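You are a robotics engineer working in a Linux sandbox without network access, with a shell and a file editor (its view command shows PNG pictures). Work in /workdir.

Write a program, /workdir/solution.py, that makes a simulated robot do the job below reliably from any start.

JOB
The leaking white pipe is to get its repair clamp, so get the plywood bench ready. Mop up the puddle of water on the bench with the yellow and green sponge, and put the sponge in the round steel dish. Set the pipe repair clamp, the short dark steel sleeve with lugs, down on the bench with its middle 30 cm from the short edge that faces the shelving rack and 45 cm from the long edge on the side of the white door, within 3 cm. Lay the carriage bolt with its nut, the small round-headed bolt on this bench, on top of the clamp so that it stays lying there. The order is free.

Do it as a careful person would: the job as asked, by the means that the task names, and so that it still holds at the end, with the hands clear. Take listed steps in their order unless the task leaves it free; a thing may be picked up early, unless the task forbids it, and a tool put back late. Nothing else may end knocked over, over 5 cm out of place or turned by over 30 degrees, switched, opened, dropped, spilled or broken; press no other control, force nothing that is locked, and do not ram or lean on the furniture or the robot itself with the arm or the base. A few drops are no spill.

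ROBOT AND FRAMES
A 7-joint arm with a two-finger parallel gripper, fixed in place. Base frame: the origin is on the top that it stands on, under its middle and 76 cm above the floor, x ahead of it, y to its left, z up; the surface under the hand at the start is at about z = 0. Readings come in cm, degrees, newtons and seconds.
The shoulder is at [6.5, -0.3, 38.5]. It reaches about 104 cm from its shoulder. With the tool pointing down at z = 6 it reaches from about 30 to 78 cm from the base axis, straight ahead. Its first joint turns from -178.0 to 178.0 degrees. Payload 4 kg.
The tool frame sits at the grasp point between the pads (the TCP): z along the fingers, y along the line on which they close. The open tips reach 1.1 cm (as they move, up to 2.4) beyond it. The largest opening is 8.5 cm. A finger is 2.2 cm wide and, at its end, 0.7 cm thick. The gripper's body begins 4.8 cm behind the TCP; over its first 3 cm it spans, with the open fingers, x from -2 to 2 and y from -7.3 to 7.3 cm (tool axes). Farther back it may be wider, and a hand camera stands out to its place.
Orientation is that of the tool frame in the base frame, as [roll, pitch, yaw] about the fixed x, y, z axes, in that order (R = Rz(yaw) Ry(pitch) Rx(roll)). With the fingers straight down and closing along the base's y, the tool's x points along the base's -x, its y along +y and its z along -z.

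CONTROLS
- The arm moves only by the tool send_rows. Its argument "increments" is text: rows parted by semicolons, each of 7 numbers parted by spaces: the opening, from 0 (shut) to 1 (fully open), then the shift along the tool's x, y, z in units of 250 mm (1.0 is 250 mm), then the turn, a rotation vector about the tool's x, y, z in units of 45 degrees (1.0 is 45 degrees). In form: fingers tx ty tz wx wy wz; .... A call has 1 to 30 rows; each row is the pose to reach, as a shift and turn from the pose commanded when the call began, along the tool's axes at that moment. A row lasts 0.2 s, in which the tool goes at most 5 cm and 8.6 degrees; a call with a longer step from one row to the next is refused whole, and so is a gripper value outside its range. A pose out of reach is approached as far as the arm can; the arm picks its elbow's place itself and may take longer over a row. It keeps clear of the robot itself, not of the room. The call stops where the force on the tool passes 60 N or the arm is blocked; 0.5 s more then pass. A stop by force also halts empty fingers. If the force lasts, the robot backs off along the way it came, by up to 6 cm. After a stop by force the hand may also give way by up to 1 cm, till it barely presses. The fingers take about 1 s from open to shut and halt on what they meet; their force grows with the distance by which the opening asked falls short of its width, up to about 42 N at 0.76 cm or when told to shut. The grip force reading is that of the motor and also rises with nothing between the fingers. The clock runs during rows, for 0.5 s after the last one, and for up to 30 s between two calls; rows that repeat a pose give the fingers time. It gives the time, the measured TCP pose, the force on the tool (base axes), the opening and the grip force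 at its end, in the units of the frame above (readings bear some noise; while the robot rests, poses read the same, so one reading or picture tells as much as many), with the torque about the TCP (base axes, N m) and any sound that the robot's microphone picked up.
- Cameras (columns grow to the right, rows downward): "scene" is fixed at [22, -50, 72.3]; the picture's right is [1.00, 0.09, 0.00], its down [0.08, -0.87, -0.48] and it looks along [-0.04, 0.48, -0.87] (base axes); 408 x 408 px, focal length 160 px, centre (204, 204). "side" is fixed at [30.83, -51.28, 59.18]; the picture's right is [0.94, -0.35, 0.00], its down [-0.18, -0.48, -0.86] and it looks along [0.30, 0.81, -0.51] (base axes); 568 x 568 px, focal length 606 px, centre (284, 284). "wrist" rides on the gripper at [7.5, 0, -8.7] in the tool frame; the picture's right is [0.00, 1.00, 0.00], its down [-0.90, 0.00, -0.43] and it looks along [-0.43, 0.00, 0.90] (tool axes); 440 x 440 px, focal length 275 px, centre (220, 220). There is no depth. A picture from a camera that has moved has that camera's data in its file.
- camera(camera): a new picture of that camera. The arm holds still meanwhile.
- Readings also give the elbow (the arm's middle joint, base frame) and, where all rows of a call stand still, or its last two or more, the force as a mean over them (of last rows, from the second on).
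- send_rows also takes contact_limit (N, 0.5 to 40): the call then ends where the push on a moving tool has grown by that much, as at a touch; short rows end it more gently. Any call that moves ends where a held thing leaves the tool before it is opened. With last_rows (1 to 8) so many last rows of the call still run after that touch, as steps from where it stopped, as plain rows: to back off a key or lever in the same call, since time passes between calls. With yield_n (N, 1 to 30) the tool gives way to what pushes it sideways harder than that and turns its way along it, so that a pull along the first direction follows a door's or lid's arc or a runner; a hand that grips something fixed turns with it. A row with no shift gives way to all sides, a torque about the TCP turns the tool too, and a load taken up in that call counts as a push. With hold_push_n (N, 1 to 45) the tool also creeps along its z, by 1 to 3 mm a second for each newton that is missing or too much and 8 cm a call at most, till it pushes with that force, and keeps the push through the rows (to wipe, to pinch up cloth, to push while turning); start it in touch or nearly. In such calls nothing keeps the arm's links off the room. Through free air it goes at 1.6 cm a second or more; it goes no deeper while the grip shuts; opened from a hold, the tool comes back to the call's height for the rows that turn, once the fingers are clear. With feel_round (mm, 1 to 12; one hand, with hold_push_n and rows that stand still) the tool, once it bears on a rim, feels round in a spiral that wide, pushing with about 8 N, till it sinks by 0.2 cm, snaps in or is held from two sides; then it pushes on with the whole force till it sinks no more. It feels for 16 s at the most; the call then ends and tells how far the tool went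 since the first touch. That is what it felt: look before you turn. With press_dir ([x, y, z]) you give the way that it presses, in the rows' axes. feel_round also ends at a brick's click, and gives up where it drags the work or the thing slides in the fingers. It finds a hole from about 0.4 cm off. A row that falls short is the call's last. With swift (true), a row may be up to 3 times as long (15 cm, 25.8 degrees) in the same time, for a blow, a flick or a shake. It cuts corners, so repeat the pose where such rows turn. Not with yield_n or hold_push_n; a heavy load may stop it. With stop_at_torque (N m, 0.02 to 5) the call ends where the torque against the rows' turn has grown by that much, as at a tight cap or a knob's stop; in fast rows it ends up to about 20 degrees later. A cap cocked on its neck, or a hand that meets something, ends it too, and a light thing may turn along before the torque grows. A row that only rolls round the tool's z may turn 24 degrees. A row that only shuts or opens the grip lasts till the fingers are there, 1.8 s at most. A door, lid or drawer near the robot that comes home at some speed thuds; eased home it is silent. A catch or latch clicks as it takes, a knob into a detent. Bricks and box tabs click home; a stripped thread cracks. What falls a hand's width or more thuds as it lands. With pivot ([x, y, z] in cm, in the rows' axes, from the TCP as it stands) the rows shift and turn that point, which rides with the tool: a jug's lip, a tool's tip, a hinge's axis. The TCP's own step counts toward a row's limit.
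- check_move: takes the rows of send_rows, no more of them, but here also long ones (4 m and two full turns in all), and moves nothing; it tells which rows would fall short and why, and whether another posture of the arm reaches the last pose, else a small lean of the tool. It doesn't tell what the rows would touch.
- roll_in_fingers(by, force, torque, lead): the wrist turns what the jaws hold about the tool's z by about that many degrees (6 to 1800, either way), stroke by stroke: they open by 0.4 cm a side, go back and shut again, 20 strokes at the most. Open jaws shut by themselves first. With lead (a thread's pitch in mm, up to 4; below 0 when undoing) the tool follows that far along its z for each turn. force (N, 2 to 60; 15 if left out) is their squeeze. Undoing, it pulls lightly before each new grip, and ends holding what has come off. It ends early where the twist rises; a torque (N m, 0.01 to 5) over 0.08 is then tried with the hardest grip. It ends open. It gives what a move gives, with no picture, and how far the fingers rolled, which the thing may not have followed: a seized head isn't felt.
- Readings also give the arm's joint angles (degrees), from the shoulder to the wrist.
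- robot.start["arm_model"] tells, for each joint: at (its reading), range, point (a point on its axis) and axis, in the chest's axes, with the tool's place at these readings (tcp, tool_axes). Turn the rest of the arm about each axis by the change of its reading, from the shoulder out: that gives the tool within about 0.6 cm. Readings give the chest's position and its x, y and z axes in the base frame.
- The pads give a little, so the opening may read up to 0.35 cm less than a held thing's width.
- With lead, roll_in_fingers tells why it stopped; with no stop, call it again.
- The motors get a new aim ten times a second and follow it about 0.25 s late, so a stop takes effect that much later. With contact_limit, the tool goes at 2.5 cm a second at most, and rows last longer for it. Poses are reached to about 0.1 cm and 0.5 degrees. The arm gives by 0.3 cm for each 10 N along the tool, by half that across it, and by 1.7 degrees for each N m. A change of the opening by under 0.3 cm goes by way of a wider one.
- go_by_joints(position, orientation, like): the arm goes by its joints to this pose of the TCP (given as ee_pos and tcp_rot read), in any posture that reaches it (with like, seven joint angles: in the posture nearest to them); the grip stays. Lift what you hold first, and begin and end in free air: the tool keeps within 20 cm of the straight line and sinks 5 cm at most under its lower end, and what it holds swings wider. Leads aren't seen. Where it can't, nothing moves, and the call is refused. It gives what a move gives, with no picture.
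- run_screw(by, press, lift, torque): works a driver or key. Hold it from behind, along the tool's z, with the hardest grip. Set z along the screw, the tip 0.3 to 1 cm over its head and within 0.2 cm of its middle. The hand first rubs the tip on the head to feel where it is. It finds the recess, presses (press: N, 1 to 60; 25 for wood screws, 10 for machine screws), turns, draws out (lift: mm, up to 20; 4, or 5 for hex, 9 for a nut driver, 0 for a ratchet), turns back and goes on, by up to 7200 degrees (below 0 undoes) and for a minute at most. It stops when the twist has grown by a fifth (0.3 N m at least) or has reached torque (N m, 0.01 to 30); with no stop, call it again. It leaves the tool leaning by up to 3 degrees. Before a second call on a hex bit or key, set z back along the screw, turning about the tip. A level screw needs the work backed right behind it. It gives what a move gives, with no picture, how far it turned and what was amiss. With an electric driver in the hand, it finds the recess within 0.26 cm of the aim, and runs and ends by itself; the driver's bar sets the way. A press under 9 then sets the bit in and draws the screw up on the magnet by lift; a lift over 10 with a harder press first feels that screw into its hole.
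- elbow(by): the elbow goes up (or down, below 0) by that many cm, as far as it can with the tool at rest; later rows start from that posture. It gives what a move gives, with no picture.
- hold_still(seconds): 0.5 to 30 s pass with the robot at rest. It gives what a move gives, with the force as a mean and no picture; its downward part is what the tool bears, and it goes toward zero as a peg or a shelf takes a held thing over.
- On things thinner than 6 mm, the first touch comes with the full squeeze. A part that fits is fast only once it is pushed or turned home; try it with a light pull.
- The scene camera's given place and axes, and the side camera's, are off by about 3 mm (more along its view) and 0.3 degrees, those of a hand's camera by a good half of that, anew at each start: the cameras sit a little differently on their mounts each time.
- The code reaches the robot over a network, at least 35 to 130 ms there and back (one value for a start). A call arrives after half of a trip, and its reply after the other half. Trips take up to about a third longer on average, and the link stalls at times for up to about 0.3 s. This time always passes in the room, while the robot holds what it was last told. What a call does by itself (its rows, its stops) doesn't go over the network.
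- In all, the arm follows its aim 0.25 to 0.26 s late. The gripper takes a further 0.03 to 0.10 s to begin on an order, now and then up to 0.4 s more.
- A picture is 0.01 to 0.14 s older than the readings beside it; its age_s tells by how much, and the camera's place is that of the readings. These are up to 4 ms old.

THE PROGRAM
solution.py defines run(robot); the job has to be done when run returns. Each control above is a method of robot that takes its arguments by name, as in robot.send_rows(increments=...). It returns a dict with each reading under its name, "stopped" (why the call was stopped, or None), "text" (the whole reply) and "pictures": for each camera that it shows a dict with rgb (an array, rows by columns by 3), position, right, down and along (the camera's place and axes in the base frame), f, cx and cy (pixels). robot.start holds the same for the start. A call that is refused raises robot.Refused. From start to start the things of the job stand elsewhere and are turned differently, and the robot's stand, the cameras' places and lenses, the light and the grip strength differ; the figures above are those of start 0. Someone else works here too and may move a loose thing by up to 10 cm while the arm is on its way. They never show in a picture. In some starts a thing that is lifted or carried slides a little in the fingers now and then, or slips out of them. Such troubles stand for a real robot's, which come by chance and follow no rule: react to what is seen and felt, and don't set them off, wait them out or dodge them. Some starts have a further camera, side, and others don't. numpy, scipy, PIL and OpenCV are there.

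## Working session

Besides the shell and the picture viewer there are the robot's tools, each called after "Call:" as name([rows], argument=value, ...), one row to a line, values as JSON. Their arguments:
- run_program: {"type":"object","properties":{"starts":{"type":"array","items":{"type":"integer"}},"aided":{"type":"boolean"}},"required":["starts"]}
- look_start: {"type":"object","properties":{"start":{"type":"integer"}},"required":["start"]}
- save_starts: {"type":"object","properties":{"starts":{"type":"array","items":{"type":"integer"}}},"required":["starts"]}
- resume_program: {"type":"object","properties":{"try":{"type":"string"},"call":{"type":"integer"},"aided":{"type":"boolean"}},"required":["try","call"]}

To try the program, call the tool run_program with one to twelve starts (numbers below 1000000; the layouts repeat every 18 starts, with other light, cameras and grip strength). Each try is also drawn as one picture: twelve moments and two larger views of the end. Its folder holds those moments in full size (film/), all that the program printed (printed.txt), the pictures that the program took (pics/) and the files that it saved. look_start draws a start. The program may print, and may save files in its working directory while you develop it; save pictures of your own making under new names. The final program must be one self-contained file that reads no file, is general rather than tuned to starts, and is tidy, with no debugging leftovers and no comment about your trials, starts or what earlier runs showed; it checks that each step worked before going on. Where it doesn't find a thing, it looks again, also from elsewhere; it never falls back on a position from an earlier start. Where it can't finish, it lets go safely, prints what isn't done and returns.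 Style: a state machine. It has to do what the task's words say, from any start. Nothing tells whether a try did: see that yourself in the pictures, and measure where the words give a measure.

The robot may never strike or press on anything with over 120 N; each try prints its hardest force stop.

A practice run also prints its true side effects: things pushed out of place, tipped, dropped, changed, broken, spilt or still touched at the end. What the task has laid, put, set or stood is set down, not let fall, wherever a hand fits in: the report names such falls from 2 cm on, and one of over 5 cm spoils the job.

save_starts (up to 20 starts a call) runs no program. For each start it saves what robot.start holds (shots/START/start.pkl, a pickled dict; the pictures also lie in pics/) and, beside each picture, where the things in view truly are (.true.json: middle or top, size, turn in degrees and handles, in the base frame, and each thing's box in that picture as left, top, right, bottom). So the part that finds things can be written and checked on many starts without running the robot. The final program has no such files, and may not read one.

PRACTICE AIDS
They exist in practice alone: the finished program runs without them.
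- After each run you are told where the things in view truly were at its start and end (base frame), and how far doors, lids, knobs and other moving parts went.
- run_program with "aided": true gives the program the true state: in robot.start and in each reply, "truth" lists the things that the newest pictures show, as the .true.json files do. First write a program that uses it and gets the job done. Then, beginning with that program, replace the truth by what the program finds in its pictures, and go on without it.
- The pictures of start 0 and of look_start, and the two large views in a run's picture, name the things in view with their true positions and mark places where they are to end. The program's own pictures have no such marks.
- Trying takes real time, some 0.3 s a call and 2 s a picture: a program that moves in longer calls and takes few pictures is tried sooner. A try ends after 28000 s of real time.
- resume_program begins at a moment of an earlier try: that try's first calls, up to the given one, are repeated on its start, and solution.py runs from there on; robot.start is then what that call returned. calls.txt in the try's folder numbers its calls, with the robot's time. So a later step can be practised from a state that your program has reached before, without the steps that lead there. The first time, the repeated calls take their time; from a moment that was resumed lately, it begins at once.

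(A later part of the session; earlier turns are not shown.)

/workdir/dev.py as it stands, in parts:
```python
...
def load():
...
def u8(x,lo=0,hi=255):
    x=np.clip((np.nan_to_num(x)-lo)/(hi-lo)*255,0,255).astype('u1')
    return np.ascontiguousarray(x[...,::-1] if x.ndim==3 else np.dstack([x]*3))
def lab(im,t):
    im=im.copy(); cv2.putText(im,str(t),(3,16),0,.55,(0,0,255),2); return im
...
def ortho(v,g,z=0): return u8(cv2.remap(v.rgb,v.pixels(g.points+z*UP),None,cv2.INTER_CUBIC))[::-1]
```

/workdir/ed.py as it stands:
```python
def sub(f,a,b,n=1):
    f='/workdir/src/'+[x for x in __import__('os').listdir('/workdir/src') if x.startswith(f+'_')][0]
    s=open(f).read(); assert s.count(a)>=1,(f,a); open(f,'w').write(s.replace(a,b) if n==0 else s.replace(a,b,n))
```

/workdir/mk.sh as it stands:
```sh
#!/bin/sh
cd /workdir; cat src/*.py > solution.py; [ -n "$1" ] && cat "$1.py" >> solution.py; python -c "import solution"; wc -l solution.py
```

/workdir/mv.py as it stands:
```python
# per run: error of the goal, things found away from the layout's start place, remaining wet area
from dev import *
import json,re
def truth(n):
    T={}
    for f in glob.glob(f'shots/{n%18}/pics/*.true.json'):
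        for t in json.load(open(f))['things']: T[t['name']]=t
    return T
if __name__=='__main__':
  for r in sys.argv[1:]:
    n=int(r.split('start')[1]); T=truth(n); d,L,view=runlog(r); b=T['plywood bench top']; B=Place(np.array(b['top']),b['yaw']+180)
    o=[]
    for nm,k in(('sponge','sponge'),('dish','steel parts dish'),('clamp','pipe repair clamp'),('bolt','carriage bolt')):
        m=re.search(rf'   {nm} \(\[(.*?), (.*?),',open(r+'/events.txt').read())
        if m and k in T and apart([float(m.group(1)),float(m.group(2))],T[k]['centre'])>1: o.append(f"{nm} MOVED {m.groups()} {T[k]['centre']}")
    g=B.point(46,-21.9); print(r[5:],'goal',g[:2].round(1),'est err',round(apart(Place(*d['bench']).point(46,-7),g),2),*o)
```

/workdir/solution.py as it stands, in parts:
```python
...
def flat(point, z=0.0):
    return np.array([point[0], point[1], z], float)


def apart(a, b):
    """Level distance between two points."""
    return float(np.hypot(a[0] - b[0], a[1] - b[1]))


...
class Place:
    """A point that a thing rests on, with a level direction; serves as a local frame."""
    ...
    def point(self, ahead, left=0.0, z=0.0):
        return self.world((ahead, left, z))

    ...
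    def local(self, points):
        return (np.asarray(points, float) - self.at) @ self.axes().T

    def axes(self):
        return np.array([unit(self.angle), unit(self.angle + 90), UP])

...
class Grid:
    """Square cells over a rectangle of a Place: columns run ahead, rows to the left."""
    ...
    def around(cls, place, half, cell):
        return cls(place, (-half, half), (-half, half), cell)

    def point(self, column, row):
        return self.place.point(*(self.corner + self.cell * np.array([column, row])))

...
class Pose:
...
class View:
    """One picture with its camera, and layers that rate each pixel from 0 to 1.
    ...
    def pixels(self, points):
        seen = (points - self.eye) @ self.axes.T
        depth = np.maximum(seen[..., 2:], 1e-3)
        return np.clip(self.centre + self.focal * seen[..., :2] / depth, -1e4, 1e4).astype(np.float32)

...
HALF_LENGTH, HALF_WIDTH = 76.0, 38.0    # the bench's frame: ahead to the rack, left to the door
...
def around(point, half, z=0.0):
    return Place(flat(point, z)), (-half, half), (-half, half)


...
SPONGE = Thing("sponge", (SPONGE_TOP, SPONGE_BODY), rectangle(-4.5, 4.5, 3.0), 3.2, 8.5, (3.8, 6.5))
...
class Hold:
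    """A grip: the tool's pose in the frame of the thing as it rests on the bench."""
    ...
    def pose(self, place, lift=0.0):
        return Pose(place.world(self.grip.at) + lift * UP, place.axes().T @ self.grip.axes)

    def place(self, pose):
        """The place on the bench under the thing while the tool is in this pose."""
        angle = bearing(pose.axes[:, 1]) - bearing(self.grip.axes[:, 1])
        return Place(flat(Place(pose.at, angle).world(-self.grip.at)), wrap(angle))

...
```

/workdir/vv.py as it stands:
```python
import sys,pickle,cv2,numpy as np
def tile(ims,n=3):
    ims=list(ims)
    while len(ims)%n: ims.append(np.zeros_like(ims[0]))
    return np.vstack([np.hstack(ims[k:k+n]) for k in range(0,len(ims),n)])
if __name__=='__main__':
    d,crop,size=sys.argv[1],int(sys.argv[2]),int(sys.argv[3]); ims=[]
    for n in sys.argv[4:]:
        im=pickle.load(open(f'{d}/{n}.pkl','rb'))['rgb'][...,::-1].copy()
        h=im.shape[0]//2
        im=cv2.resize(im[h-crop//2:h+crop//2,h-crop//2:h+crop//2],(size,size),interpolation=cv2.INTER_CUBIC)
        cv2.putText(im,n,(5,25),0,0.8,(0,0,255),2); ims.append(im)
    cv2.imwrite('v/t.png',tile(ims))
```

```bash
cd /workdir && python - <<'E'
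from ed import sub
sub('e','''        filled = cv2.blur(plywood, (int(HALF_LENGTH) + 1, int(HALF_WIDTH) + 1), borderType=cv2.BORDER_CONSTANT)
''','''        size = int(HALF_LENGTH) + 1, int(HALF_WIDTH) + 1
        filled = cv2.blur(plywood, size, borderType=cv2.BORDER_CONSTANT)
''')
sub('e','''        length, width = np.arange(3 - HALF_LENGTH, HALF_LENGTH - 2, 3), np.arange(3 - HALF_WIDTH, HALF_WIDTH - 2, 3)
''','''        length, width = (np.arange(3 - half, half - 2, 3) for half in (HALF_LENGTH, HALF_WIDTH))
''')
sub('f','''        hold = Hold(SPONGE, Pose(place.local(pose.at), place.axes() @ pose.axes), 4.7 if square else 4.2, square)
''','''        grip = Pose(place.local(pose.at), place.axes() @ pose.axes)
        hold = Hold(SPONGE, grip, 4.7 if square else 4.2, square)
''')
E
./mk.sh; cat dev.py; cat runs/024_start186/pics/014_wrist.json; head -20 runs/024_start186/calls.txt; ls runs/024_start186/film; grep -n "print(" solution.py
```

```text
1307 solution.py
import glob,pickle,os,sys
exec(''.join(open(f).read() for f in sorted(glob.glob('/workdir/src/[a-f]_*.py'))))
from vv import tile
class Lazy(dict):
    def __getitem__(s,k): return dict.__getitem__(s,k)()
def load():
    D={}
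    for f in sorted(glob.glob('/workdir/runs/0[01]*/data.pkl')):
        d=pickle.load(open(f,'rb')); n=int(f.split('start')[1].split('/')[0])
        T={t['name']:t for v in d.values() for t in v['truth']}
        b=T['plywood bench top']
        V=Lazy({k:(lambda v=v,k=k:View(v['pic'],Pose(v['at'],v['axes']) if k!='scene' else None,v['width'])) for k,v in d.items() if k!='start'})
        V['scene0']=lambda p=d['start']['pictures']['scene']:View(p)
        D[n]=(V,T,Place(np.array(b['top']),b['yaw']+180))
    return dict(sorted(D.items()))
def u8(x,lo=0,hi=255):
    x=np.clip((np.nan_to_num(x)-lo)/(hi-lo)*255,0,255).astype('u1')
    return np.ascontiguousarray(x[...,::-1] if x.ndim==3 else np.dstack([x]*3))
def lab(im,t):
    im=im.copy(); cv2.putText(im,str(t),(3,16),0,.55,(0,0,255),2); return im
def starts():
    """{n:(scene view, bench place, start dict)} for all saved starts"""
    import json
    S={}
    for d in glob.glob('/workdir/shots/*'):
        n=int(os.path.basename(d)); s=pickle.load(open(d+'/start.pkl','rb'))
        b=[x for x in json.load(open(d+'/pics/000_scene.true.json'))['things'] if x['name']=='plywood bench top'][0]
        S[n]=(None,Place(np.array(b['top']),b['yaw']+180),s)
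    return dict(sorted(S.items()))
def runlog(run):
    d=pickle.load(open(run+'/log.pkl','rb')); L=d['log']
    view=lambda i:View(L[i]['pic'],Pose(L[i]['at'],L[i]['axes']) if L[i]['cam']=='wrist' else None,L[i]['width'],L[i]['load'])
    return d,L,view
def ortho(v,g,z=0): return u8(cv2.remap(v.rgb,v.pixels(g.points+z*UP),None,cv2.INTER_CUBIC))[::-1]
{"position": [69.38, 5.93, 32.37], "right": [0.7171, -0.6969, -0.0036], "down": [-0.6316, -0.652, 0.4195], "along": [-0.2947, -0.2986, -0.9078], "f": 274.8, "cx": 220.0, "cy": 220.0, "age_s": 0.04}1 0.2 s camera
2 5.3 s send_rows
3 5.4 s camera
4 8.2 s send_rows
5 8.4 s camera
6 10.8 s send_rows
7 10.9 s camera
8 14.4 s send_rows
9 14.5 s camera
10 30.6 s send_rows
11 30.7 s camera
12 34.7 s send_rows
13 34.9 s camera
14 36.6 s send_rows
15 39.5 s send_rows
16 39.6 s camera
17 41.2 s send_rows
18 42.0 s send_rows
19 44.8 s send_rows
20 46.5 s send_rows
00_0s.png
01_5s.png
02_37s.png
03_47s.png
04_59s.png
05_70s.png
06_90s.png
07_107s.png
08_122s.png
09_140s.png
10_165s.png
11_183s.png
1047:                print(f"{state.__name__}: {trouble}")
1052:                print(f"Not done: {words}.")
1054:            print("The bench is ready.")
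```

```bash
cd /workdir && cat > fv.py <<'E'
# result montage from the pics folder alone (final build): puddle before / after x2, dish, clamp
from dev import *
from mv import truth
import json
cols=[]
for r in sys.argv[1:]:
    n=int(r.split('start')[1]); T=truth(n); b=T['plywood bench top']; B=Place(np.array(b['top']),b['yaw']+180)
    P=[]
    for f in sorted(glob.glob(r+'/pics/*_wrist.json')):
        p=json.load(open(f)); p['file']=f[:-4]+'png'; P.append(p)
    def V(p): return View(dict(p,rgb=cv2.imread(p['file'])[...,::-1]))
    def hit(p): e,a=np.array(p['position']),np.array(p['along']); return e-a*e[2]/a[2]
    pud=B.point(15,-24.5); g=Grid.around(Place(pud,B.angle),9.45,.1)
    W=[p for p in P if abs(p['position'][2]-32)<1.5 and apart(hit(p),pud)<13]
    def st(v):
        a=cv2.remap(v.rgb,v.pixels(g.points),None,cv2.INTER_CUBIC); m=np.median(a.reshape(-1,3),0); return u8(128+(a-m)*2.5+(m-m.mean())*.5)[::-1]
    ims=[lab(st(V(W[1])),n),st(V(W[-2])),st(V(W[-1]))]
    ims.append(ortho(V(P[-2]),Grid.around(Place(flat(T['steel parts dish']['centre'])),9.45,.1),3))
    G=B.point(46,-21.9); ims.append(ortho(V(P[-1]),Grid.around(Place(flat(G),B.angle),6.3,.0666),3.0))
    cols.append(np.vstack([cv2.resize(np.ascontiguousarray(i),(160,160)) for i in ims]))
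    print(r[5:],'layout',n%18,'goal',G[:2].round(1),'calls',len(open(r+'/calls.txt').readlines()),'puddle looks',len(W),'|',open(r+'/printed.txt').read().strip().replace('\n',' / '))
cv2.imwrite('v/t.png',np.hstack(cols))
E
python fv.py runs/024_start186 runs/024_start195; tail -5 solution.py; python -c "print([(n,n%18) for n in (309,313,314,317,318,319,320,323,308,312,315,321)])"
```

```text
024_start186 layout 6 goal [73.5 35.4] calls 98 puddle looks 2 | The bench is ready.
024_start195 layout 15 goal [48.7 31.8] calls 85 puddle looks 2 | The bench is ready.
        return None


def run(robot):
    Job(robot).run()
[(309, 3), (313, 7), (314, 8), (317, 11), (318, 12), (319, 13), (320, 14), (323, 17), (308, 2), (312, 6), (315, 9), (321, 15)]
```

Call:
run_program(starts=[309,313,314,317,318,319,320,323,308,312,315,321])

```text
start 309: the program ran to its end; ended at 167 s after 85 calls; force stops 0; side effects: none; picture: runs/025_start309/film.png
truly, at the start (base frame, cm): sponge middle [60.9, 38.3, 1.6]; steel parts dish middle [45.4, 27.6, 2.1], turned -93.0 degrees; pipe repair clamp middle [80.5, 3.9, 0.5], turned -141.0 degrees; plywood bench top top [29.0, 14.9, 0.0], turned -135.0 degrees; carriage bolt middle [71.9, 12.5, 0.9], turned -135.0 degrees; capped plastic pipe middle [66.4, -11.7, 1.7], turned -55.0 degrees; 3/8 inch hex nut middle [73.0, 13.7, 0.7], turned -135.0 degrees; pipe repair clamp sprung half middle [80.9, 3.4, 3.0], turned to 16.4 degrees (shut 0.0, open 60.0); deep 9/16 inch socket middle [81.5, 17.7, 3.2], turned -123.0 degrees; hose connector release collar middle [45.7, -26.0, 1.7], slid to -0.0 (shut 0.0, open 0.4); hose quick connector middle [44.5, -26.8, 1.7], turned -56.0 degrees; red supply valve lever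 middle [40.6, -34.9, 13.1], turned to 0.0 degrees (shut 0.0, open 90.0); short 5/8 inch socket middle [84.8, 22.3, 4.2], turned -135.0 degrees
truly, at the end (base frame, cm): sponge middle [45.6, 27.5, 3.0]; steel parts dish middle [45.4, 27.6, 2.1], turned -93.0 degrees; pipe repair clamp middle [76.4, 31.8, 0.5], turned -66.0 degrees; plywood bench top top [29.0, 14.9, 0.0], turned -135.0 degrees; carriage bolt middle [76.2, 31.6, 4.1], turned 24.0 degrees; 3/8 inch hex nut middle [77.7, 32.3, 4.3], turned 24.0 degrees; pipe repair clamp sprung half middle [76.9, 32.0, 3.0], turned to 16.2 degrees (shut 0.0, open 60.0); short 5/8 inch socket middle [84.8, 22.3, 4.2], turned -135.0 degrees; ratchet square drive middle [84.8, 22.3, 2.8], turned to -0.0 degrees (shut 0.0, open 360.0); deep 9/16 inch socket middle [81.5, 17.7, 3.2], turned -123.0 degrees; ratchet wrench middle [91.7, 21.7, 1.1], turned -5.0 degrees; wrench sliding jaw middle [86.6, 15.0, 0.6], slid to 2.05 (shut 0.0, open 2.2); wrench thumb screw middle [88.3, 16.4, 0.5], turned to 2170.6 degrees (shut 0.0, open 2276.0); adjustable wrench middle [92.2, 16.3, 0.5], turned 177.0 degrees
truly, parts that move: pipe repair clamp sprung half turns from 0 (shut) to 60 (open) degrees: 16.4 at the start, 15.5 to 17.5 on the way, 16.2 at the end; hose connector release collar slides from 0 (shut) to 4 (open) mm: -0 at the start, -0 to -0 on the way, -0 at the end; red supply valve lever turns from 0 (shut) to 90 (open) degrees: 0 at the start, 0 to 0 on the way, 0 at the end; ratchet square drive turns from 0 (shut) to 360 (open) degrees: -0 at the start, -0 to -0 on the way, -0 at the end; wrench sliding jaw slides from 0 (shut) to 22 (open) mm: 20.5 at the start, 20.5 to 20.5 on the way, 20.5 at the end; wrench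 thumb screw turns from 0 (shut) to 2276 (open) degrees: 2170.6 at the start, 2170.6 to 2170.6 on the way, 2170.6 at the end; ratchet reversing lever turns from -25 (shut) to 25 (open) degrees: -25 at the start, -25 to -25 on the way, -25 at the end
The bench is ready.

start 313: the program ran to its end; ended at 174 s after 84 calls; force stops 0; side effects: none; picture: runs/025_start313/film.png
truly, at the start (base frame, cm): sponge middle [54.4, 47.5, 1.6]; steel parts dish middle [19.7, 20.9, 2.1], turned 4.0 degrees; pipe repair clamp middle [69.9, 7.4, 0.5], turned -141.0 degrees; plywood bench top top [18.4, 18.4, 0.0], turned -135.0 degrees; carriage bolt middle [61.3, 16.0, 0.9], turned -135.0 degrees; capped plastic pipe middle [55.8, -8.2, 1.7], turned -55.0 degrees; pipe repair clamp sprung half middle [70.3, 7.0, 3.0], turned to 16.4 degrees (shut 0.0, open 60.0); 3/8 inch hex nut middle [62.4, 17.2, 0.7], turned -135.0 degrees; hose connector release collar middle [35.0, -22.5, 1.7], slid to -0.0 (shut 0.0, open 0.4); hose quick connector middle [33.9, -23.3, 1.7], turned -56.0 degrees; deep 9/16 inch socket middle [70.9, 21.3, 3.2], turned -123.0 degrees; red supply valve lever middle [30.0, -31.4, 13.1], turned to 0.0 degrees (shut 0.0, open 90.0); wrench sliding jaw middle [76.0, 18.5, 0.6], slid to 2.05 (shut 0.0, open 2.2); orange bucket middle [54.0, -6.4, -20.7], turned -173.0 degrees; wrench thumb screw middle [77.7, 19.9, 0.5], turned to 2170.6 degrees (shut 0.0, open 2276.0); adjustable wrench middle [81.6, 19.8, 0.5], turned 177.0 degrees
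truly, at the end (base frame, cm): sponge middle [20.0, 21.1, 3.0]; steel parts dish middle [19.7, 20.9, 2.1], turned 4.0 degrees; pipe repair clamp middle [66.7, 35.7, 0.5], turned -59.0 degrees; plywood bench top top [18.4, 18.4, 0.0], turned -135.0 degrees; carriage bolt middle [66.4, 35.5, 4.1], turned 31.0 degrees; 3/8 inch hex nut middle [67.8, 36.4, 4.3], turned 31.0 degrees; pipe repair clamp sprung half middle [67.2, 36.0, 3.0], turned to 16.1 degrees (shut 0.0, open 60.0); short 5/8 inch socket middle [74.2, 25.9, 4.2], turned -135.0 degrees; ratchet square drive middle [74.2, 25.9, 2.8], turned to -0.0 degrees (shut 0.0, open 360.0); deep 9/16 inch socket middle [70.9, 21.3, 3.2], turned -123.0 degrees; ratchet wrench middle [81.1, 25.3, 1.1], turned -5.0 degrees; wrench sliding jaw middle [76.0, 18.5, 0.6], slid to 2.05 (shut 0.0, open 2.2); wrench thumb screw middle [77.7, 19.9, 0.5], turned to 2170.6 degrees (shut 0.0, open 2276.0); adjustable wrench middle [81.6, 19.8, 0.5], turned 177.0 degrees
truly, parts that move: pipe repair clamp sprung half turns from 0 (shut) to 60 (open) degrees: 16.4 at the start, 16.1 to 16.6 on the way, 16.1 at the end; hose connector release collar slides from 0 (shut) to 4 (open) mm: -0 at the start, -0 to -0 on the way, -0 at the end; red supply valve lever turns from 0 (shut) to 90 (open) degrees: 0 at the start, 0 to 0 on the way, 0 at the end; wrench sliding jaw slides from 0 (shut) to 22 (open) mm: 20.5 at the start, 20.5 to 20.5 on the way, 20.5 at the end; wrench thumb screw turns from 0 (shut) to 2276 (open) degrees: 2170.6 at the start, 2170.6 to 2170.6 on the way, 2170.6 at the end; ratchet square drive turns from 0 (shut) to 360 (open) degrees: -0 at the start, -0 to -0 on the way, -0 at the end; ratchet reversing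 lever turns from -25 (shut) to 25 (open) degrees: -25 at the start, -25 to -25 on the way, -25 at the end
The bench is ready.

start 314: the program ran to its end; ended at 184 s after 98 calls; force stops 0; side effects: none; picture: runs/025_start314/film.png
truly, at the start (base frame, cm): sponge middle [72.5, 46.8, 1.6]; steel parts dish middle [27.4, 14.7, 2.1], turned -156.0 degrees; pipe repair clamp middle [66.4, 3.9, 0.5], turned -141.0 degrees; plywood bench top top [14.8, 14.9, 0.0], turned -135.0 degrees; carriage bolt middle [57.7, 12.5, 0.9], turned -135.0 degrees
truly, at the end (base frame, cm): sponge middle [27.7, 14.8, 3.0]; steel parts dish middle [27.4, 14.7, 2.1], turned -156.0 degrees; pipe repair clamp middle [62.7, 32.0, 0.5], turned -60.0 degrees; plywood bench top top [14.8, 14.9, 0.0], turned -135.0 degrees; carriage bolt middle [62.5, 31.9, 4.1], turned 30.0 degrees; 3/8 inch hex nut middle [63.9, 32.7, 4.4], turned 30.0 degrees; pipe repair clamp sprung half middle [63.1, 32.3, 3.0], turned to 16.2 degrees (shut 0.0, open 60.0); short 5/8 inch socket middle [70.6, 22.3, 4.2], turned -135.0 degrees; ratchet square drive middle [70.6, 22.3, 2.8], turned to -0.0 degrees (shut 0.0, open 360.0); deep 9/16 inch socket middle [67.3, 17.7, 3.2], turned -123.0 degrees; ratchet wrench middle [77.6, 21.7, 1.1], turned -5.0 degrees; wrench sliding jaw middle [72.5, 15.0, 0.6], slid to 2.05 (shut 0.0, open 2.2); wrench thumb screw middle [74.2, 16.4, 0.5], turned to 2170.6 degrees (shut 0.0, open 2276.0); adjustable wrench middle [78.1, 16.3, 0.5], turned 177.0 degrees
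truly, parts that move: ratchet square drive turns from 0 (shut) to 360 (open) degrees: -0 at the start, -0 to -0 on the way, -0 at the end; wrench sliding jaw slides from 0 (shut) to 22 (open) mm: 20.5 at the start, 20.5 to 20.5 on the way, 20.5 at the end; wrench thumb screw turns from 0 (shut) to 2276 (open) degrees: 2170.6 at the start, 2170.6 to 2170.6 on the way, 2170.6 at the end; pipe repair clamp sprung half turns from 0 (shut) to 60 (open) degrees: 16.4 at the start, 15.9 to 16.6 on the way, 16.2 at the end; hose connector release collar slides from 0 (shut) to 4 (open) mm: -0 at the start, -0 to -0 on the way, -0 at the end; ratchet reversing lever turns from -25 (shut) to 25 (open) degrees: -25 at the start, -25 to -25 on the way, -25 at the end
The bench is ready.

start 317: the program ran to its end; ended at 177 s after 98 calls; force stops 0; side effects: none; picture: runs/025_start317/film.png
truly, at the start (base frame, cm): sponge middle [70.8, 50.5, 1.6]; steel parts dish middle [42.4, 24.2, 2.1], turned -99.0 degrees; pipe repair clamp middle [77.0, 7.4, 0.5], turned -141.0 degrees; plywood bench top top [25.5, 18.4, 0.0], turned -135.0 degrees; carriage bolt middle [68.3, 16.0, 0.9], turned -135.0 degrees; red supply valve lever middle [37.0, -31.4, 13.1], turned to 0.0 degrees (shut 0.0, open 90.0); hose connector release collar middle [42.1, -22.5, 1.7], slid to -0.0 (shut 0.0, open 0.4); hose quick connector middle [41.0, -23.3, 1.7], turned -56.0 degrees; capped plastic pipe middle [62.9, -8.2, 1.7], turned -55.0 degrees; pipe repair clamp sprung half middle [77.3, 7.0, 3.0], turned to 16.4 degrees (shut 0.0, open 60.0)
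truly, at the end (base frame, cm): sponge middle [42.7, 24.6, 3.0]; steel parts dish middle [42.4, 24.2, 2.1], turned -99.0 degrees; pipe repair clamp middle [73.0, 35.7, 0.5], turned -62.0 degrees; plywood bench top top [25.5, 18.4, 0.0], turned -135.0 degrees; carriage bolt middle [72.9, 35.7, 4.1], turned 30.0 degrees; 3/8 inch hex nut middle [74.4, 36.5, 4.3], turned 30.0 degrees; pipe repair clamp sprung half middle [73.5, 35.9, 3.0], turned to 16.1 degrees (shut 0.0, open 60.0); short 5/8 inch socket middle [81.2, 25.9, 4.2], turned -135.0 degrees; ratchet square drive middle [81.2, 25.9, 2.8], turned to -0.0 degrees (shut 0.0, open 360.0); deep 9/16 inch socket middle [77.9, 21.3, 3.2], turned -123.0 degrees; ratchet wrench middle [88.2, 25.3, 1.1], turned -5.0 degrees; wrench sliding jaw middle [83.1, 18.5, 0.6], slid to 2.05 (shut 0.0, open 2.2); wrench thumb screw middle [84.8, 19.9, 0.5], turned to 2170.6 degrees (shut 0.0, open 2276.0); adjustable wrench middle [88.7, 19.8, 0.5], turned 177.0 degrees
truly, parts that move: red supply valve lever turns from 0 (shut) to 90 (open) degrees: 0 at the start, 0 to 0 on the way, 0 at the end; hose connector release collar slides from 0 (shut) to 4 (open) mm: -0 at the start, -0 to -0 on the way, -0 at the end; pipe repair clamp sprung half turns from 0 (shut) to 60 (open) degrees: 16.4 at the start, 15.5 to 17.5 on the way, 16.1 at the end; ratchet square drive turns from 0 (shut) to 360 (open) degrees: -0 at the start, -0 to -0 on the way, -0 at the end; wrench sliding jaw slides from 0 (shut) to 22 (open) mm: 20.5 at the start, 20.5 to 20.5 on the way, 20.5 at the end; wrench thumb screw turns from 0 (shut) to 2276 (open) degrees: 2170.6 at the start, 2170.6 to 2170.6 on the way, 2170.6 at the end; ratchet reversing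 lever turns from -25 (shut) to 25 (open) degrees: -25 at the start, -25 to -25 on the way, -25 at the end
The bench is ready.

start 318: the program ran to its end; ended at 192 s after 97 calls; force stops 0; side effects: none; picture: runs/025_start318/film.png
truly, at the start (base frame, cm): sponge middle [21.0, 86.1, 1.6]; steel parts dish middle [19.8, 21.8, 2.1], turned -179.0 degrees; pipe repair clamp middle [54.2, 49.7, 0.5], turned -96.0 degrees; plywood bench top top [10.0, 21.0, 0.0], turned -90.0 degrees; carriage bolt middle [42.0, 49.6, 0.9], turned -90.0 degrees; red supply valve lever middle [53.4, -6.0, 13.1], turned to 0.0 degrees (shut 0.0, open 90.0); hose connector release collar middle [50.7, 3.9, 1.7], slid to -0.0 (shut 0.0, open 0.4); hose quick connector middle [50.4, 2.5, 1.7], turned -11.0 degrees; capped plastic pipe middle [55.3, 28.7, 1.7], turned -10.0 degrees; pipe repair clamp sprung half middle [54.8, 49.6, 3.0], turned to 16.4 degrees (shut 0.0, open 60.0); orange bucket middle [52.7, 28.6, -20.7], turned -128.0 degrees
truly, at the end (base frame, cm): sponge middle [19.7, 22.0, 3.0]; steel parts dish middle [19.8, 21.8, 2.1], turned -179.0 degrees; pipe repair clamp middle [31.5, 67.1, 0.5], turned -21.0 degrees; plywood bench top top [10.0, 21.0, 0.0], turned -90.0 degrees; carriage bolt middle [31.5, 67.1, 4.1], turned 70.0 degrees; 3/8 inch hex nut middle [32.1, 68.7, 4.3], turned 70.0 degrees; pipe repair clamp sprung half middle [31.7, 67.5, 3.0], turned to 16.1 degrees (shut 0.0, open 60.0); short 5/8 inch socket middle [44.2, 65.7, 4.2], turned -90.0 degrees; ratchet square drive middle [44.2, 65.7, 2.8], turned to -0.0 degrees (shut 0.0, open 360.0); deep 9/16 inch socket middle [45.1, 60.1, 3.2], turned -78.0 degrees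; ratchet wrench middle [49.5, 70.2, 1.1], turned 40.0 degrees; wrench sliding jaw middle [50.7, 61.8, 0.6], slid to 2.05 (shut 0.0, open 2.2); wrench thumb screw middle [50.9, 64.0, 0.5], turned to 2170.6 degrees (shut 0.0, open 2276.0); adjustable wrench middle [53.7, 66.7, 0.5], turned -138.0 degrees
truly, parts that move: red supply valve lever turns from 0 (shut) to 90 (open) degrees: 0 at the start, 0 to 0 on the way, 0 at the end; hose connector release collar slides from 0 (shut) to 4 (open) mm: -0 at the start, -0 to -0 on the way, -0 at the end; pipe repair clamp sprung half turns from 0 (shut) to 60 (open) degrees: 16.4 at the start, 15.5 to 17.5 on the way, 16.1 at the end; ratchet square drive turns from 0 (shut) to 360 (open) degrees: -0 at the start, -0 to -0 on the way, -0 at the end; wrench thumb screw turns from 0 (shut) to 2276 (open) degrees: 2170.6 at the start, 2170.6 to 2170.6 on the way, 2170.6 at the end; wrench sliding jaw slides from 0 (shut) to 22 (open) mm: 20.5 at the start, 20.5 to 20.5 on the way, 20.5 at the end; ratchet reversing lever turns from -25 (shut) to 25 (open) degrees: -25 at the start, -25 to -25 on the way, -25 at the end
The bench is ready.

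start 319: the program ran to its end; ended at 182 s after 98 calls; force stops 0; side effects: none; picture: runs/025_start319/film.png
truly, at the start (base frame, cm): sponge middle [61.0, -61.9, 1.6]; steel parts dish middle [4.9, -25.8, 2.1], turned -157.0 degrees; pipe repair clamp middle [7.4, -69.9, 0.5], turned 129.0 degrees; plywood bench top top [18.4, -18.4, 0.0], turned 135.0 degrees; carriage bolt middle [16.0, -61.3, 0.9], turned 135.0 degrees
truly, at the end (base frame, cm): sponge middle [4.7, -25.8, 3.0]; steel parts dish middle [4.9, -25.8, 2.1], turned -157.0 degrees; pipe repair clamp middle [35.1, -66.1, 0.5], turned -155.0 degrees; plywood bench top top [18.4, -18.4, 0.0], turned 135.0 degrees; carriage bolt middle [35.0, -65.8, 4.1], turned -65.0 degrees; 3/8 inch hex nut middle [35.7, -67.3, 4.3], turned -65.0 degrees; pipe repair clamp sprung half middle [35.4, -66.6, 3.0], turned to 16.2 degrees (shut 0.0, open 60.0); short 5/8 inch socket middle [25.8, -74.2, 4.2], turned 135.0 degrees; ratchet square drive middle [25.8, -74.2, 2.8], turned to -0.0 degrees (shut 0.0, open 360.0); deep 9/16 inch socket middle [21.3, -70.9, 3.2], turned 147.0 degrees; ratchet wrench middle [25.3, -81.1, 1.1], turned -95.0 degrees; wrench sliding jaw middle [18.5, -76.0, 0.6], slid to 2.05 (shut 0.0, open 2.2); wrench thumb screw middle [19.9, -77.7, 0.5], turned to 2170.6 degrees (shut 0.0, open 2276.0); adjustable wrench middle [19.8, -81.6, 0.5], turned 87.0 degrees
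truly, parts that move: ratchet square drive turns from 0 (shut) to 360 (open) degrees: -0 at the start, -0 to -0 on the way, -0 at the end; wrench sliding jaw slides from 0 (shut) to 22 (open) mm: 20.5 at the start, 20.5 to 20.5 on the way, 20.5 at the end; wrench thumb screw turns from 0 (shut) to 2276 (open) degrees: 2170.6 at the start, 2170.6 to 2170.6 on the way, 2170.6 at the end; pipe repair clamp sprung half turns from 0 (shut) to 60 (open) degrees: 16.4 at the start, 16.2 to 16.5 on the way, 16.2 at the end; hose connector release collar slides from 0 (shut) to 4 (open) mm: -0 at the start, -0 to -0 on the way, -0 at the end; red supply valve lever turns from 0 (shut) to 90 (open) degrees: 0 at the start, 0 to 0 on the way, 0 at the end; ratchet reversing lever turns from -25 (shut) to 25 (open) degrees: -25 at the start, -25 to -25 on the way, -25 at the end
The bench is ready.

start 320: the program ran to its end; ended at 183 s after 98 calls; force stops 0; side effects: none; picture: runs/025_start320/film.png
truly, at the start (base frame, cm): sponge middle [75.4, 44.1, 1.6]; steel parts dish middle [29.8, 30.4, 2.1], turned 64.0 degrees; pipe repair clamp middle [73.5, 3.9, 0.5], turned -141.0 degrees; plywood bench top top [21.9, 14.9, 0.0], turned -135.0 degrees; carriage bolt middle [64.8, 12.5, 0.9], turned -135.0 degrees; 3/8 inch hex nut middle [66.0, 13.7, 0.7], turned -135.0 degrees; capped plastic pipe middle [59.3, -11.7, 1.7], turned -55.0 degrees; deep 9/16 inch socket middle [74.4, 17.7, 3.2], turned -123.0 degrees; pipe repair clamp sprung half middle [73.8, 3.4, 3.0], turned to 16.4 degrees (shut 0.0, open 60.0); short 5/8 inch socket middle [77.7, 22.3, 4.2], turned -135.0 degrees; ratchet square drive middle [77.7, 22.3, 2.8], turned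 to -0.0 degrees (shut 0.0, open 360.0)
truly, at the end (base frame, cm): sponge middle [30.2, 30.7, 3.0]; steel parts dish middle [29.8, 30.4, 2.1], turned 64.0 degrees; pipe repair clamp middle [69.7, 32.2, 0.5], turned -63.0 degrees; plywood bench top top [21.9, 14.9, 0.0], turned -135.0 degrees; carriage bolt middle [69.2, 32.0, 4.1], turned 28.0 degrees; 3/8 inch hex nut middle [70.7, 32.7, 4.3], turned 28.0 degrees; pipe repair clamp sprung half middle [70.2, 32.4, 3.0], turned to 16.1 degrees (shut 0.0, open 60.0); short 5/8 inch socket middle [77.7, 22.3, 4.2], turned -135.0 degrees; ratchet square drive middle [77.7, 22.3, 2.8], turned to -0.0 degrees (shut 0.0, open 360.0); deep 9/16 inch socket middle [74.4, 17.7, 3.2], turned -123.0 degrees; ratchet wrench middle [84.7, 21.7, 1.1], turned -5.0 degrees; wrench sliding jaw middle [79.6, 15.0, 0.6], slid to 2.05 (shut 0.0, open 2.2); wrench thumb screw middle [81.2, 16.4, 0.5], turned to 2170.6 degrees (shut 0.0, open 2276.0); adjustable wrench middle [85.1, 16.3, 0.5], turned 177.0 degrees
truly, parts that move: pipe repair clamp sprung half turns from 0 (shut) to 60 (open) degrees: 16.4 at the start, 16.1 to 16.5 on the way, 16.1 at the end; ratchet square drive turns from 0 (shut) to 360 (open) degrees: -0 at the start, -0 to -0 on the way, -0 at the end; wrench thumb screw turns from 0 (shut) to 2276 (open) degrees: 2170.6 at the start, 2170.6 to 2170.6 on the way, 2170.6 at the end; wrench sliding jaw slides from 0 (shut) to 22 (open) mm: 20.5 at the start, 20.5 to 20.5 on the way, 20.5 at the end; hose connector release collar slides from 0 (shut) to 4 (open) mm: -0 at the start, -0 to -0 on the way, -0 at the end; ratchet reversing lever turns from -25 (shut) to 25 (open) degrees: -25 at the start, -25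 to -25 on the way, -25 at the end
The bench is ready.

start 323: the program ran to its end; ended at 196 s after 87 calls; force stops 0; side effects: none; picture: runs/025_start323/film.png
truly, at the start (base frame, cm): sponge middle [1.2, 31.6, 1.6]; steel parts dish middle [14.7, -31.3, 2.1], turned 97.0 degrees; pipe repair clamp middle [54.2, -0.3, 0.5], turned -96.0 degrees; plywood bench top top [10.0, -29.0, 0.0], turned -90.0 degrees; carriage bolt middle [42.0, -0.4, 0.9], turned -90.0 degrees; pipe repair clamp sprung half middle [54.8, -0.4, 3.0], turned to 16.4 degrees (shut 0.0, open 60.0); deep 9/16 inch socket middle [45.1, 10.1, 3.2], turned -78.0 degrees; short 5/8 inch socket middle [44.2, 15.7, 4.2], turned -90.0 degrees; wrench sliding jaw middle [50.7, 11.8, 0.6], slid to 2.05 (shut 0.0, open 2.2); ratchet square drive middle [44.2, 15.7, 2.8], turned to -0.0 degrees (shut 0.0, open 360.0); wrench thumb screw middle [50.9, 14.0, 0.5], turned to 2170.6 degrees (shut 0.0, open 2276.0); adjustable wrench middle [53.7, 16.7, 0.5], turned -138.0 degrees; ratchet wrench middle [49.5, 20.2, 1.1], turned 40.0 degrees; 3/8 inch hex nut middle [42.0, 1.3, 0.7], turned -90.0 degrees; capped plastic pipe middle [55.2, -21.3, 1.7], turned -10.0 degrees
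truly, at the end (base frame, cm): sponge middle [14.6, -31.4, 3.0]; steel parts dish middle [14.7, -31.3, 2.1], turned 97.0 degrees; pipe repair clamp middle [31.7, 17.0, 0.5], turned -56.0 degrees; plywood bench top top [10.0, -29.0, 0.0], turned -90.0 degrees; carriage bolt middle [31.7, 17.1, 4.0], turned 25.0 degrees; 3/8 inch hex nut middle [30.4, 16.1, 3.6], turned 26.0 degrees; pipe repair clamp sprung half middle [32.1, 17.3, 3.0], turned to 16.1 degrees (shut 0.0, open 60.0); short 5/8 inch socket middle [44.2, 15.7, 4.2], turned -90.0 degrees; ratchet square drive middle [44.2, 15.7, 2.8], turned to -0.0 degrees (shut 0.0, open 360.0); deep 9/16 inch socket middle [45.1, 10.1, 3.2], turned -78.0 degrees; ratchet wrench middle [49.5, 20.2, 1.1], turned 40.0 degrees; wrench sliding jaw middle [50.7, 11.8, 0.6], slid to 2.05 (shut 0.0, open 2.2); adjustable wrench middle [53.7, 16.7, 0.5], turned -138.0 degrees
truly, parts that move: pipe repair clamp sprung half turns from 0 (shut) to 60 (open) degrees: 16.4 at the start, 16.1 to 16.6 on the way, 16.1 at the end; wrench sliding jaw slides from 0 (shut) to 22 (open) mm: 20.5 at the start, 20.5 to 20.5 on the way, 20.5 at the end; ratchet square drive turns from 0 (shut) to 360 (open) degrees: -0 at the start, -0 to -0 on the way, -0 at the end; wrench thumb screw turns from 0 (shut) to 2276 (open) degrees: 2170.6 at the start, 2170.6 to 2170.6 on the way, 2170.6 at the end; hose connector release collar slides from 0 (shut) to 4 (open) mm: -0 at the start, -0 to -0 on the way, -0 at the end; red supply valve lever turns from 0 (shut) to 90 (open) degrees: 0 at the start, 0 to 0 on the way, 0 at the end; ratchet reversing lever turns from -25 (shut) to 25 (open) degrees: -25 at the start, -25 to -25 on the way,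 -25 at the end
The bench is ready.

start 308: the program ran to its end; ended at 185 s after 98 calls; force stops 0; side effects: none; picture: runs/025_start308/film.png
truly, at the start (base frame, cm): sponge middle [63.5, 50.2, 1.6]; steel parts dish middle [40.7, 18.1, 2.1], turned 14.0 degrees; pipe repair clamp middle [80.5, 3.9, 0.5], turned -141.0 degrees; plywood bench top top [29.0, 14.9, 0.0], turned -135.0 degrees; carriage bolt middle [71.9, 12.5, 0.9], turned -135.0 degrees; 3/8 inch hex nut middle [73.0, 13.7, 0.7], turned -135.0 degrees
truly, at the end (base frame, cm): sponge middle [41.0, 18.1, 3.0]; steel parts dish middle [40.7, 18.1, 2.1], turned 14.0 degrees; pipe repair clamp middle [76.7, 32.2, 0.5], turned -65.0 degrees; plywood bench top top [29.0, 14.9, 0.0], turned -135.0 degrees; carriage bolt middle [76.4, 32.0, 4.1], turned 26.0 degrees; 3/8 inch hex nut middle [77.9, 32.7, 4.3], turned 26.0 degrees; pipe repair clamp sprung half middle [77.2, 32.4, 3.0], turned to 16.0 degrees (shut 0.0, open 60.0); short 5/8 inch socket middle [84.8, 22.3, 4.2], turned -135.0 degrees; ratchet square drive middle [84.8, 22.3, 2.8], turned to -0.0 degrees (shut 0.0, open 360.0); deep 9/16 inch socket middle [81.5, 17.7, 3.2], turned -123.0 degrees; ratchet wrench middle [91.7, 21.7, 1.1], turned -5.0 degrees; wrench sliding jaw middle [86.6, 15.0, 0.6], slid to 2.05 (shut 0.0, open 2.2); wrench thumb screw middle [88.3, 16.4, 0.5], turned to 2170.6 degrees (shut 0.0, open 2276.0); adjustable wrench middle [92.2, 16.3, 0.5], turned 177.0 degrees
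truly, parts that move: ratchet square drive turns from 0 (shut) to 360 (open) degrees: -0 at the start, -0 to -0 on the way, -0 at the end; wrench sliding jaw slides from 0 (shut) to 22 (open) mm: 20.5 at the start, 20.5 to 20.5 on the way, 20.5 at the end; wrench thumb screw turns from 0 (shut) to 2276 (open) degrees: 2170.6 at the start, 2170.6 to 2170.6 on the way, 2170.6 at the end; pipe repair clamp sprung half turns from 0 (shut) to 60 (open) degrees: 16.4 at the start, 16 to 16.6 on the way, 16 at the end; hose connector release collar slides from 0 (shut) to 4 (open) mm: -0 at the start, -0 to -0 on the way, -0 at the end; ratchet reversing lever turns from -25 (shut) to 25 (open) degrees: -25 at the start, -25 to -25 on the way, -25 at the end
The bench is ready.

start 312: the program ran to its end; ended at 162 s after 84 calls; force stops 0; side effects: none; picture: runs/025_start312/film.png
truly, at the start (base frame, cm): sponge middle [69.1, 35.6, 1.6]; steel parts dish middle [39.3, 39.3, 2.1], turned -149.0 degrees; pipe repair clamp middle [77.0, 7.4, 0.5], turned -141.0 degrees; plywood bench top top [25.5, 18.4, 0.0], turned -135.0 degrees; carriage bolt middle [68.3, 16.0, 0.9], turned -135.0 degrees
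truly, at the end (base frame, cm): sponge middle [38.9, 39.6, 3.0]; steel parts dish middle [39.3, 39.3, 2.1], turned -149.0 degrees; pipe repair clamp middle [73.2, 35.9, 0.5], turned -61.0 degrees; plywood bench top top [25.5, 18.4, 0.0], turned -135.0 degrees; carriage bolt middle [72.7, 35.6, 4.1], turned 29.0 degrees; 3/8 inch hex nut middle [74.1, 36.4, 4.3], turned 28.0 degrees; pipe repair clamp sprung half middle [73.6, 36.1, 3.0], turned to 16.0 degrees (shut 0.0, open 60.0); short 5/8 inch socket middle [81.2, 25.9, 4.2], turned -135.0 degrees; ratchet square drive middle [81.2, 25.9, 2.8], turned to -0.0 degrees (shut 0.0, open 360.0); deep 9/16 inch socket middle [77.9, 21.3, 3.2], turned -123.0 degrees; ratchet wrench middle [88.2, 25.3, 1.1], turned -5.0 degrees; wrench sliding jaw middle [83.1, 18.5, 0.6], slid to 2.05 (shut 0.0, open 2.2); wrench thumb screw middle [84.8, 19.9, 0.5], turned to 2170.6 degrees (shut 0.0, open 2276.0); adjustable wrench middle [88.7, 19.8, 0.5], turned 177.0 degrees
truly, parts that move: ratchet square drive turns from 0 (shut) to 360 (open) degrees: -0 at the start, -0 to -0 on the way, -0 at the end; wrench sliding jaw slides from 0 (shut) to 22 (open) mm: 20.5 at the start, 20.5 to 20.5 on the way, 20.5 at the end; wrench thumb screw turns from 0 (shut) to 2276 (open) degrees: 2170.6 at the start, 2170.6 to 2170.6 on the way, 2170.6 at the end; pipe repair clamp sprung half turns from 0 (shut) to 60 (open) degrees: 16.4 at the start, 16 to 17.4 on the way, 16 at the end; hose connector release collar slides from 0 (shut) to 4 (open) mm: -0 at the start, -0 to -0 on the way, -0 at the end; red supply valve lever turns from 0 (shut) to 90 (open) degrees: 0 at the start, 0 to 0 on the way, 0 at the end; ratchet reversing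 lever turns from -25 (shut) to 25 (open) degrees: -25 at the start, -25 to -25 on the way, -25 at the end
The bench is ready.

start 315: the program ran to its end; ended at 195 s after 99 calls; force stops 0; side effects: none; picture: runs/025_start315/film.png
truly, at the start (base frame, cm): sponge middle [50.1, 57.6, 1.6]; steel parts dish middle [45.5, 31.1, 2.1], turned -157.0 degrees; pipe repair clamp middle [73.5, -3.2, 0.5], turned -141.0 degrees; plywood bench top top [21.9, 7.8, 0.0], turned -135.0 degrees; carriage bolt middle [64.8, 5.4, 0.9], turned -135.0 degrees; 3/8 inch hex nut middle [66.0, 6.6, 0.7], turned -135.0 degrees; pipe repair clamp sprung half middle [73.8, -3.6, 3.0], turned to 16.4 degrees (shut 0.0, open 60.0); deep 9/16 inch socket middle [74.4, 10.7, 3.2], turned -123.0 degrees; capped plastic pipe middle [59.3, -18.8, 1.7], turned -55.0 degrees; short 5/8 inch socket middle [77.7, 15.2, 4.2], turned -135.0 degrees; ratchet square drive middle [77.7, 15.2, 2.8], turned to -0.0 degrees (shut 0.0, open 360.0); wrench sliding jaw middle [79.6, 7.9, 0.6], slid to 2.05 (shut 0.0, open 2.2); ratchet wrench middle [84.7, 14.7, 1.1], turned -5.0 degrees; adjustable wrench middle [85.1, 9.2, 0.5], turned 177.0 degrees
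truly, at the end (base frame, cm): sponge middle [45.6, 31.4, 3.0]; steel parts dish middle [45.5, 31.1, 2.1], turned -157.0 degrees; pipe repair clamp middle [70.0, 25.4, 0.5], turned -69.0 degrees; plywood bench top top [21.9, 7.8, 0.0], turned -135.0 degrees; carriage bolt middle [69.6, 25.2, 4.1], turned 22.0 degrees; 3/8 inch hex nut middle [71.2, 25.8, 4.3], turned 22.0 degrees; pipe repair clamp sprung half middle [70.5, 25.5, 3.0], turned to 16.1 degrees (shut 0.0, open 60.0); short 5/8 inch socket middle [77.7, 15.2, 4.2], turned -135.0 degrees; ratchet square drive middle [77.7, 15.2, 2.8], turned to -0.0 degrees (shut 0.0, open 360.0); deep 9/16 inch socket middle [74.4, 10.7, 3.2], turned -123.0 degrees; ratchet wrench middle [84.7, 14.7, 1.1], turned -5.0 degrees; wrench sliding jaw middle [79.6, 7.9, 0.6], slid to 2.05 (shut 0.0, open 2.2); wrench thumb screw middle [81.2, 9.3, 0.5], turned to 2170.6 degrees (shut 0.0, open 2276.0); adjustable wrench middle [85.1, 9.2, 0.5], turned 177.0 degrees
truly, parts that move: pipe repair clamp sprung half turns from 0 (shut) to 60 (open) degrees: 16.4 at the start, 16.1 to 16.6 on the way, 16.1 at the end; ratchet square drive turns from 0 (shut) to 360 (open) degrees: -0 at the start, -0 to -0 on the way, -0 at the end; wrench sliding jaw slides from 0 (shut) to 22 (open) mm: 20.5 at the start, 20.5 to 20.5 on the way, 20.5 at the end; wrench thumb screw turns from 0 (shut) to 2276 (open) degrees: 2170.6 at the start, 2170.6 to 2170.6 on the way, 2170.6 at the end; hose connector release collar slides from 0 (shut) to 4 (open) mm: -0 at the start, -0 to -0 on the way, -0 at the end; ratchet reversing lever turns from -25 (shut) to 25 (open) degrees: -25 at the start, -25 to -25 on the way, -25 at the end
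The bench is ready.

start 321: the program ran to its end; ended at 168 s after 83 calls; force stops 0; side effects: none; picture: runs/025_start321/film.png
truly, at the start (base frame, cm): sponge middle [55.4, 51.1, 1.6]; steel parts dish middle [6.7, 32.7, 2.1], turned 55.0 degrees; pipe repair clamp middle [52.3, 3.9, 0.5], turned -141.0 degrees; plywood bench top top [0.7, 14.8, 0.0], turned -135.0 degrees; carriage bolt middle [43.6, 12.5, 0.9], turned -135.0 degrees; pipe repair clamp sprung half middle [52.6, 3.4, 3.0], turned to 16.4 degrees (shut 0.0, open 60.0); deep 9/16 inch socket middle [53.2, 17.7, 3.2], turned -123.0 degrees; short 5/8 inch socket middle [56.5, 22.3, 4.2], turned -135.0 degrees; wrench sliding jaw middle [58.3, 15.0, 0.6], slid to 2.05 (shut 0.0, open 2.2); wrench thumb screw middle [60.0, 16.4, 0.5], turned to 2170.6 degrees (shut 0.0, open 2276.0); ratchet square drive middle [56.5, 22.3, 2.8], turned to -0.0 degrees (shut 0.0, open 360.0); adjustable wrench middle [63.9, 16.3, 0.5], turned 177.0 degrees; ratchet wrench middle [63.5, 21.7, 1.1], turned -5.0 degrees; 3/8 inch hex nut middle [44.8, 13.7, 0.7], turned -135.0 degrees; capped plastic pipe middle [38.1, -11.7, 1.7], turned -55.0 degrees
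truly, at the end (base frame, cm): sponge middle [7.1, 32.9, 3.0]; steel parts dish middle [6.7, 32.7, 2.1], turned 55.0 degrees; pipe repair clamp middle [48.8, 31.9, 0.5], turned -53.0 degrees; plywood bench top top [0.7, 14.8, 0.0], turned -135.0 degrees; carriage bolt middle [48.5, 31.6, 4.1], turned 36.0 degrees; 3/8 inch hex nut middle [49.8, 32.6, 4.3], turned 36.0 degrees; pipe repair clamp sprung half middle [49.3, 32.2, 3.0], turned to 16.1 degrees (shut 0.0, open 60.0); short 5/8 inch socket middle [56.5, 22.3, 4.2], turned -135.0 degrees; ratchet square drive middle [56.5, 22.3, 2.8], turned to -0.0 degrees (shut 0.0, open 360.0); deep 9/16 inch socket middle [53.2, 17.7, 3.2], turned -123.0 degrees; ratchet wrench middle [63.5, 21.7, 1.1], turned -5.0 degrees; wrench sliding jaw middle [58.3, 15.0, 0.6], slid to 2.05 (shut 0.0, open 2.2); wrench thumb screw middle [60.0, 16.4, 0.5], turned to 2170.6 degrees (shut 0.0, open 2276.0); adjustable wrench middle [63.9, 16.3, 0.5], turned 177.0 degrees
truly, parts that move: pipe repair clamp sprung half turns from 0 (shut) to 60 (open) degrees: 16.4 at the start, 16.1 to 16.6 on the way, 16.1 at the end; wrench sliding jaw slides from 0 (shut) to 22 (open) mm: 20.5 at the start, 20.5 to 20.5 on the way, 20.5 at the end; wrench thumb screw turns from 0 (shut) to 2276 (open) degrees: 2170.6 at the start, 2170.6 to 2170.6 on the way, 2170.6 at the end; ratchet square drive turns from 0 (shut) to 360 (open) degrees: -0 at the start, -0 to -0 on the way, -0 at the end; hose connector release collar slides from 0 (shut) to 4 (open) mm: -0 at the start, -0 to -0 on the way, -0 at the end; ratchet reversing lever turns from -25 (shut) to 25 (open) degrees: -25 at the start, -25 to -25 on the way, -25 at the end
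The bench is ready.
```

```bash
cd /workdir && python fv.py runs/025*
```

```text
025_start308 layout 2 goal [77.  31.9] calls 98 puddle looks 2 | The bench is ready.
025_start309 layout 3 goal [77.  31.9] calls 85 puddle looks 2 | The bench is ready.
025_start312 layout 6 goal [73.5 35.4] calls 84 puddle looks 2 | The bench is ready.
025_start313 layout 7 goal [66.4 35.4] calls 84 puddle looks 2 | The bench is ready.
025_start314 layout 8 goal [62.8 31.8] calls 98 puddle looks 2 | The bench is ready.
025_start315 layout 9 goal [69.9 24.8] calls 99 puddle looks 2 | The bench is ready.
025_start317 layout 11 goal [73.5 35.4] calls 98 puddle looks 2 | The bench is ready.
025_start318 layout 12 goal [31.9 67. ] calls 97 puddle looks 2 | The bench is ready.
025_start319 layout 13 goal [ 35.4 -66.4] calls 98 puddle looks 2 | The bench is ready.
025_start320 layout 14 goal [69.9 31.9] calls 98 puddle looks 3 | The bench is ready.
025_start321 layout 15 goal [48.7 31.8] calls 83 puddle looks 2 | The bench is ready.
025_start323 layout 17 goal [31.9 17. ] calls 87 puddle looks 2 | The bench is ready.
```

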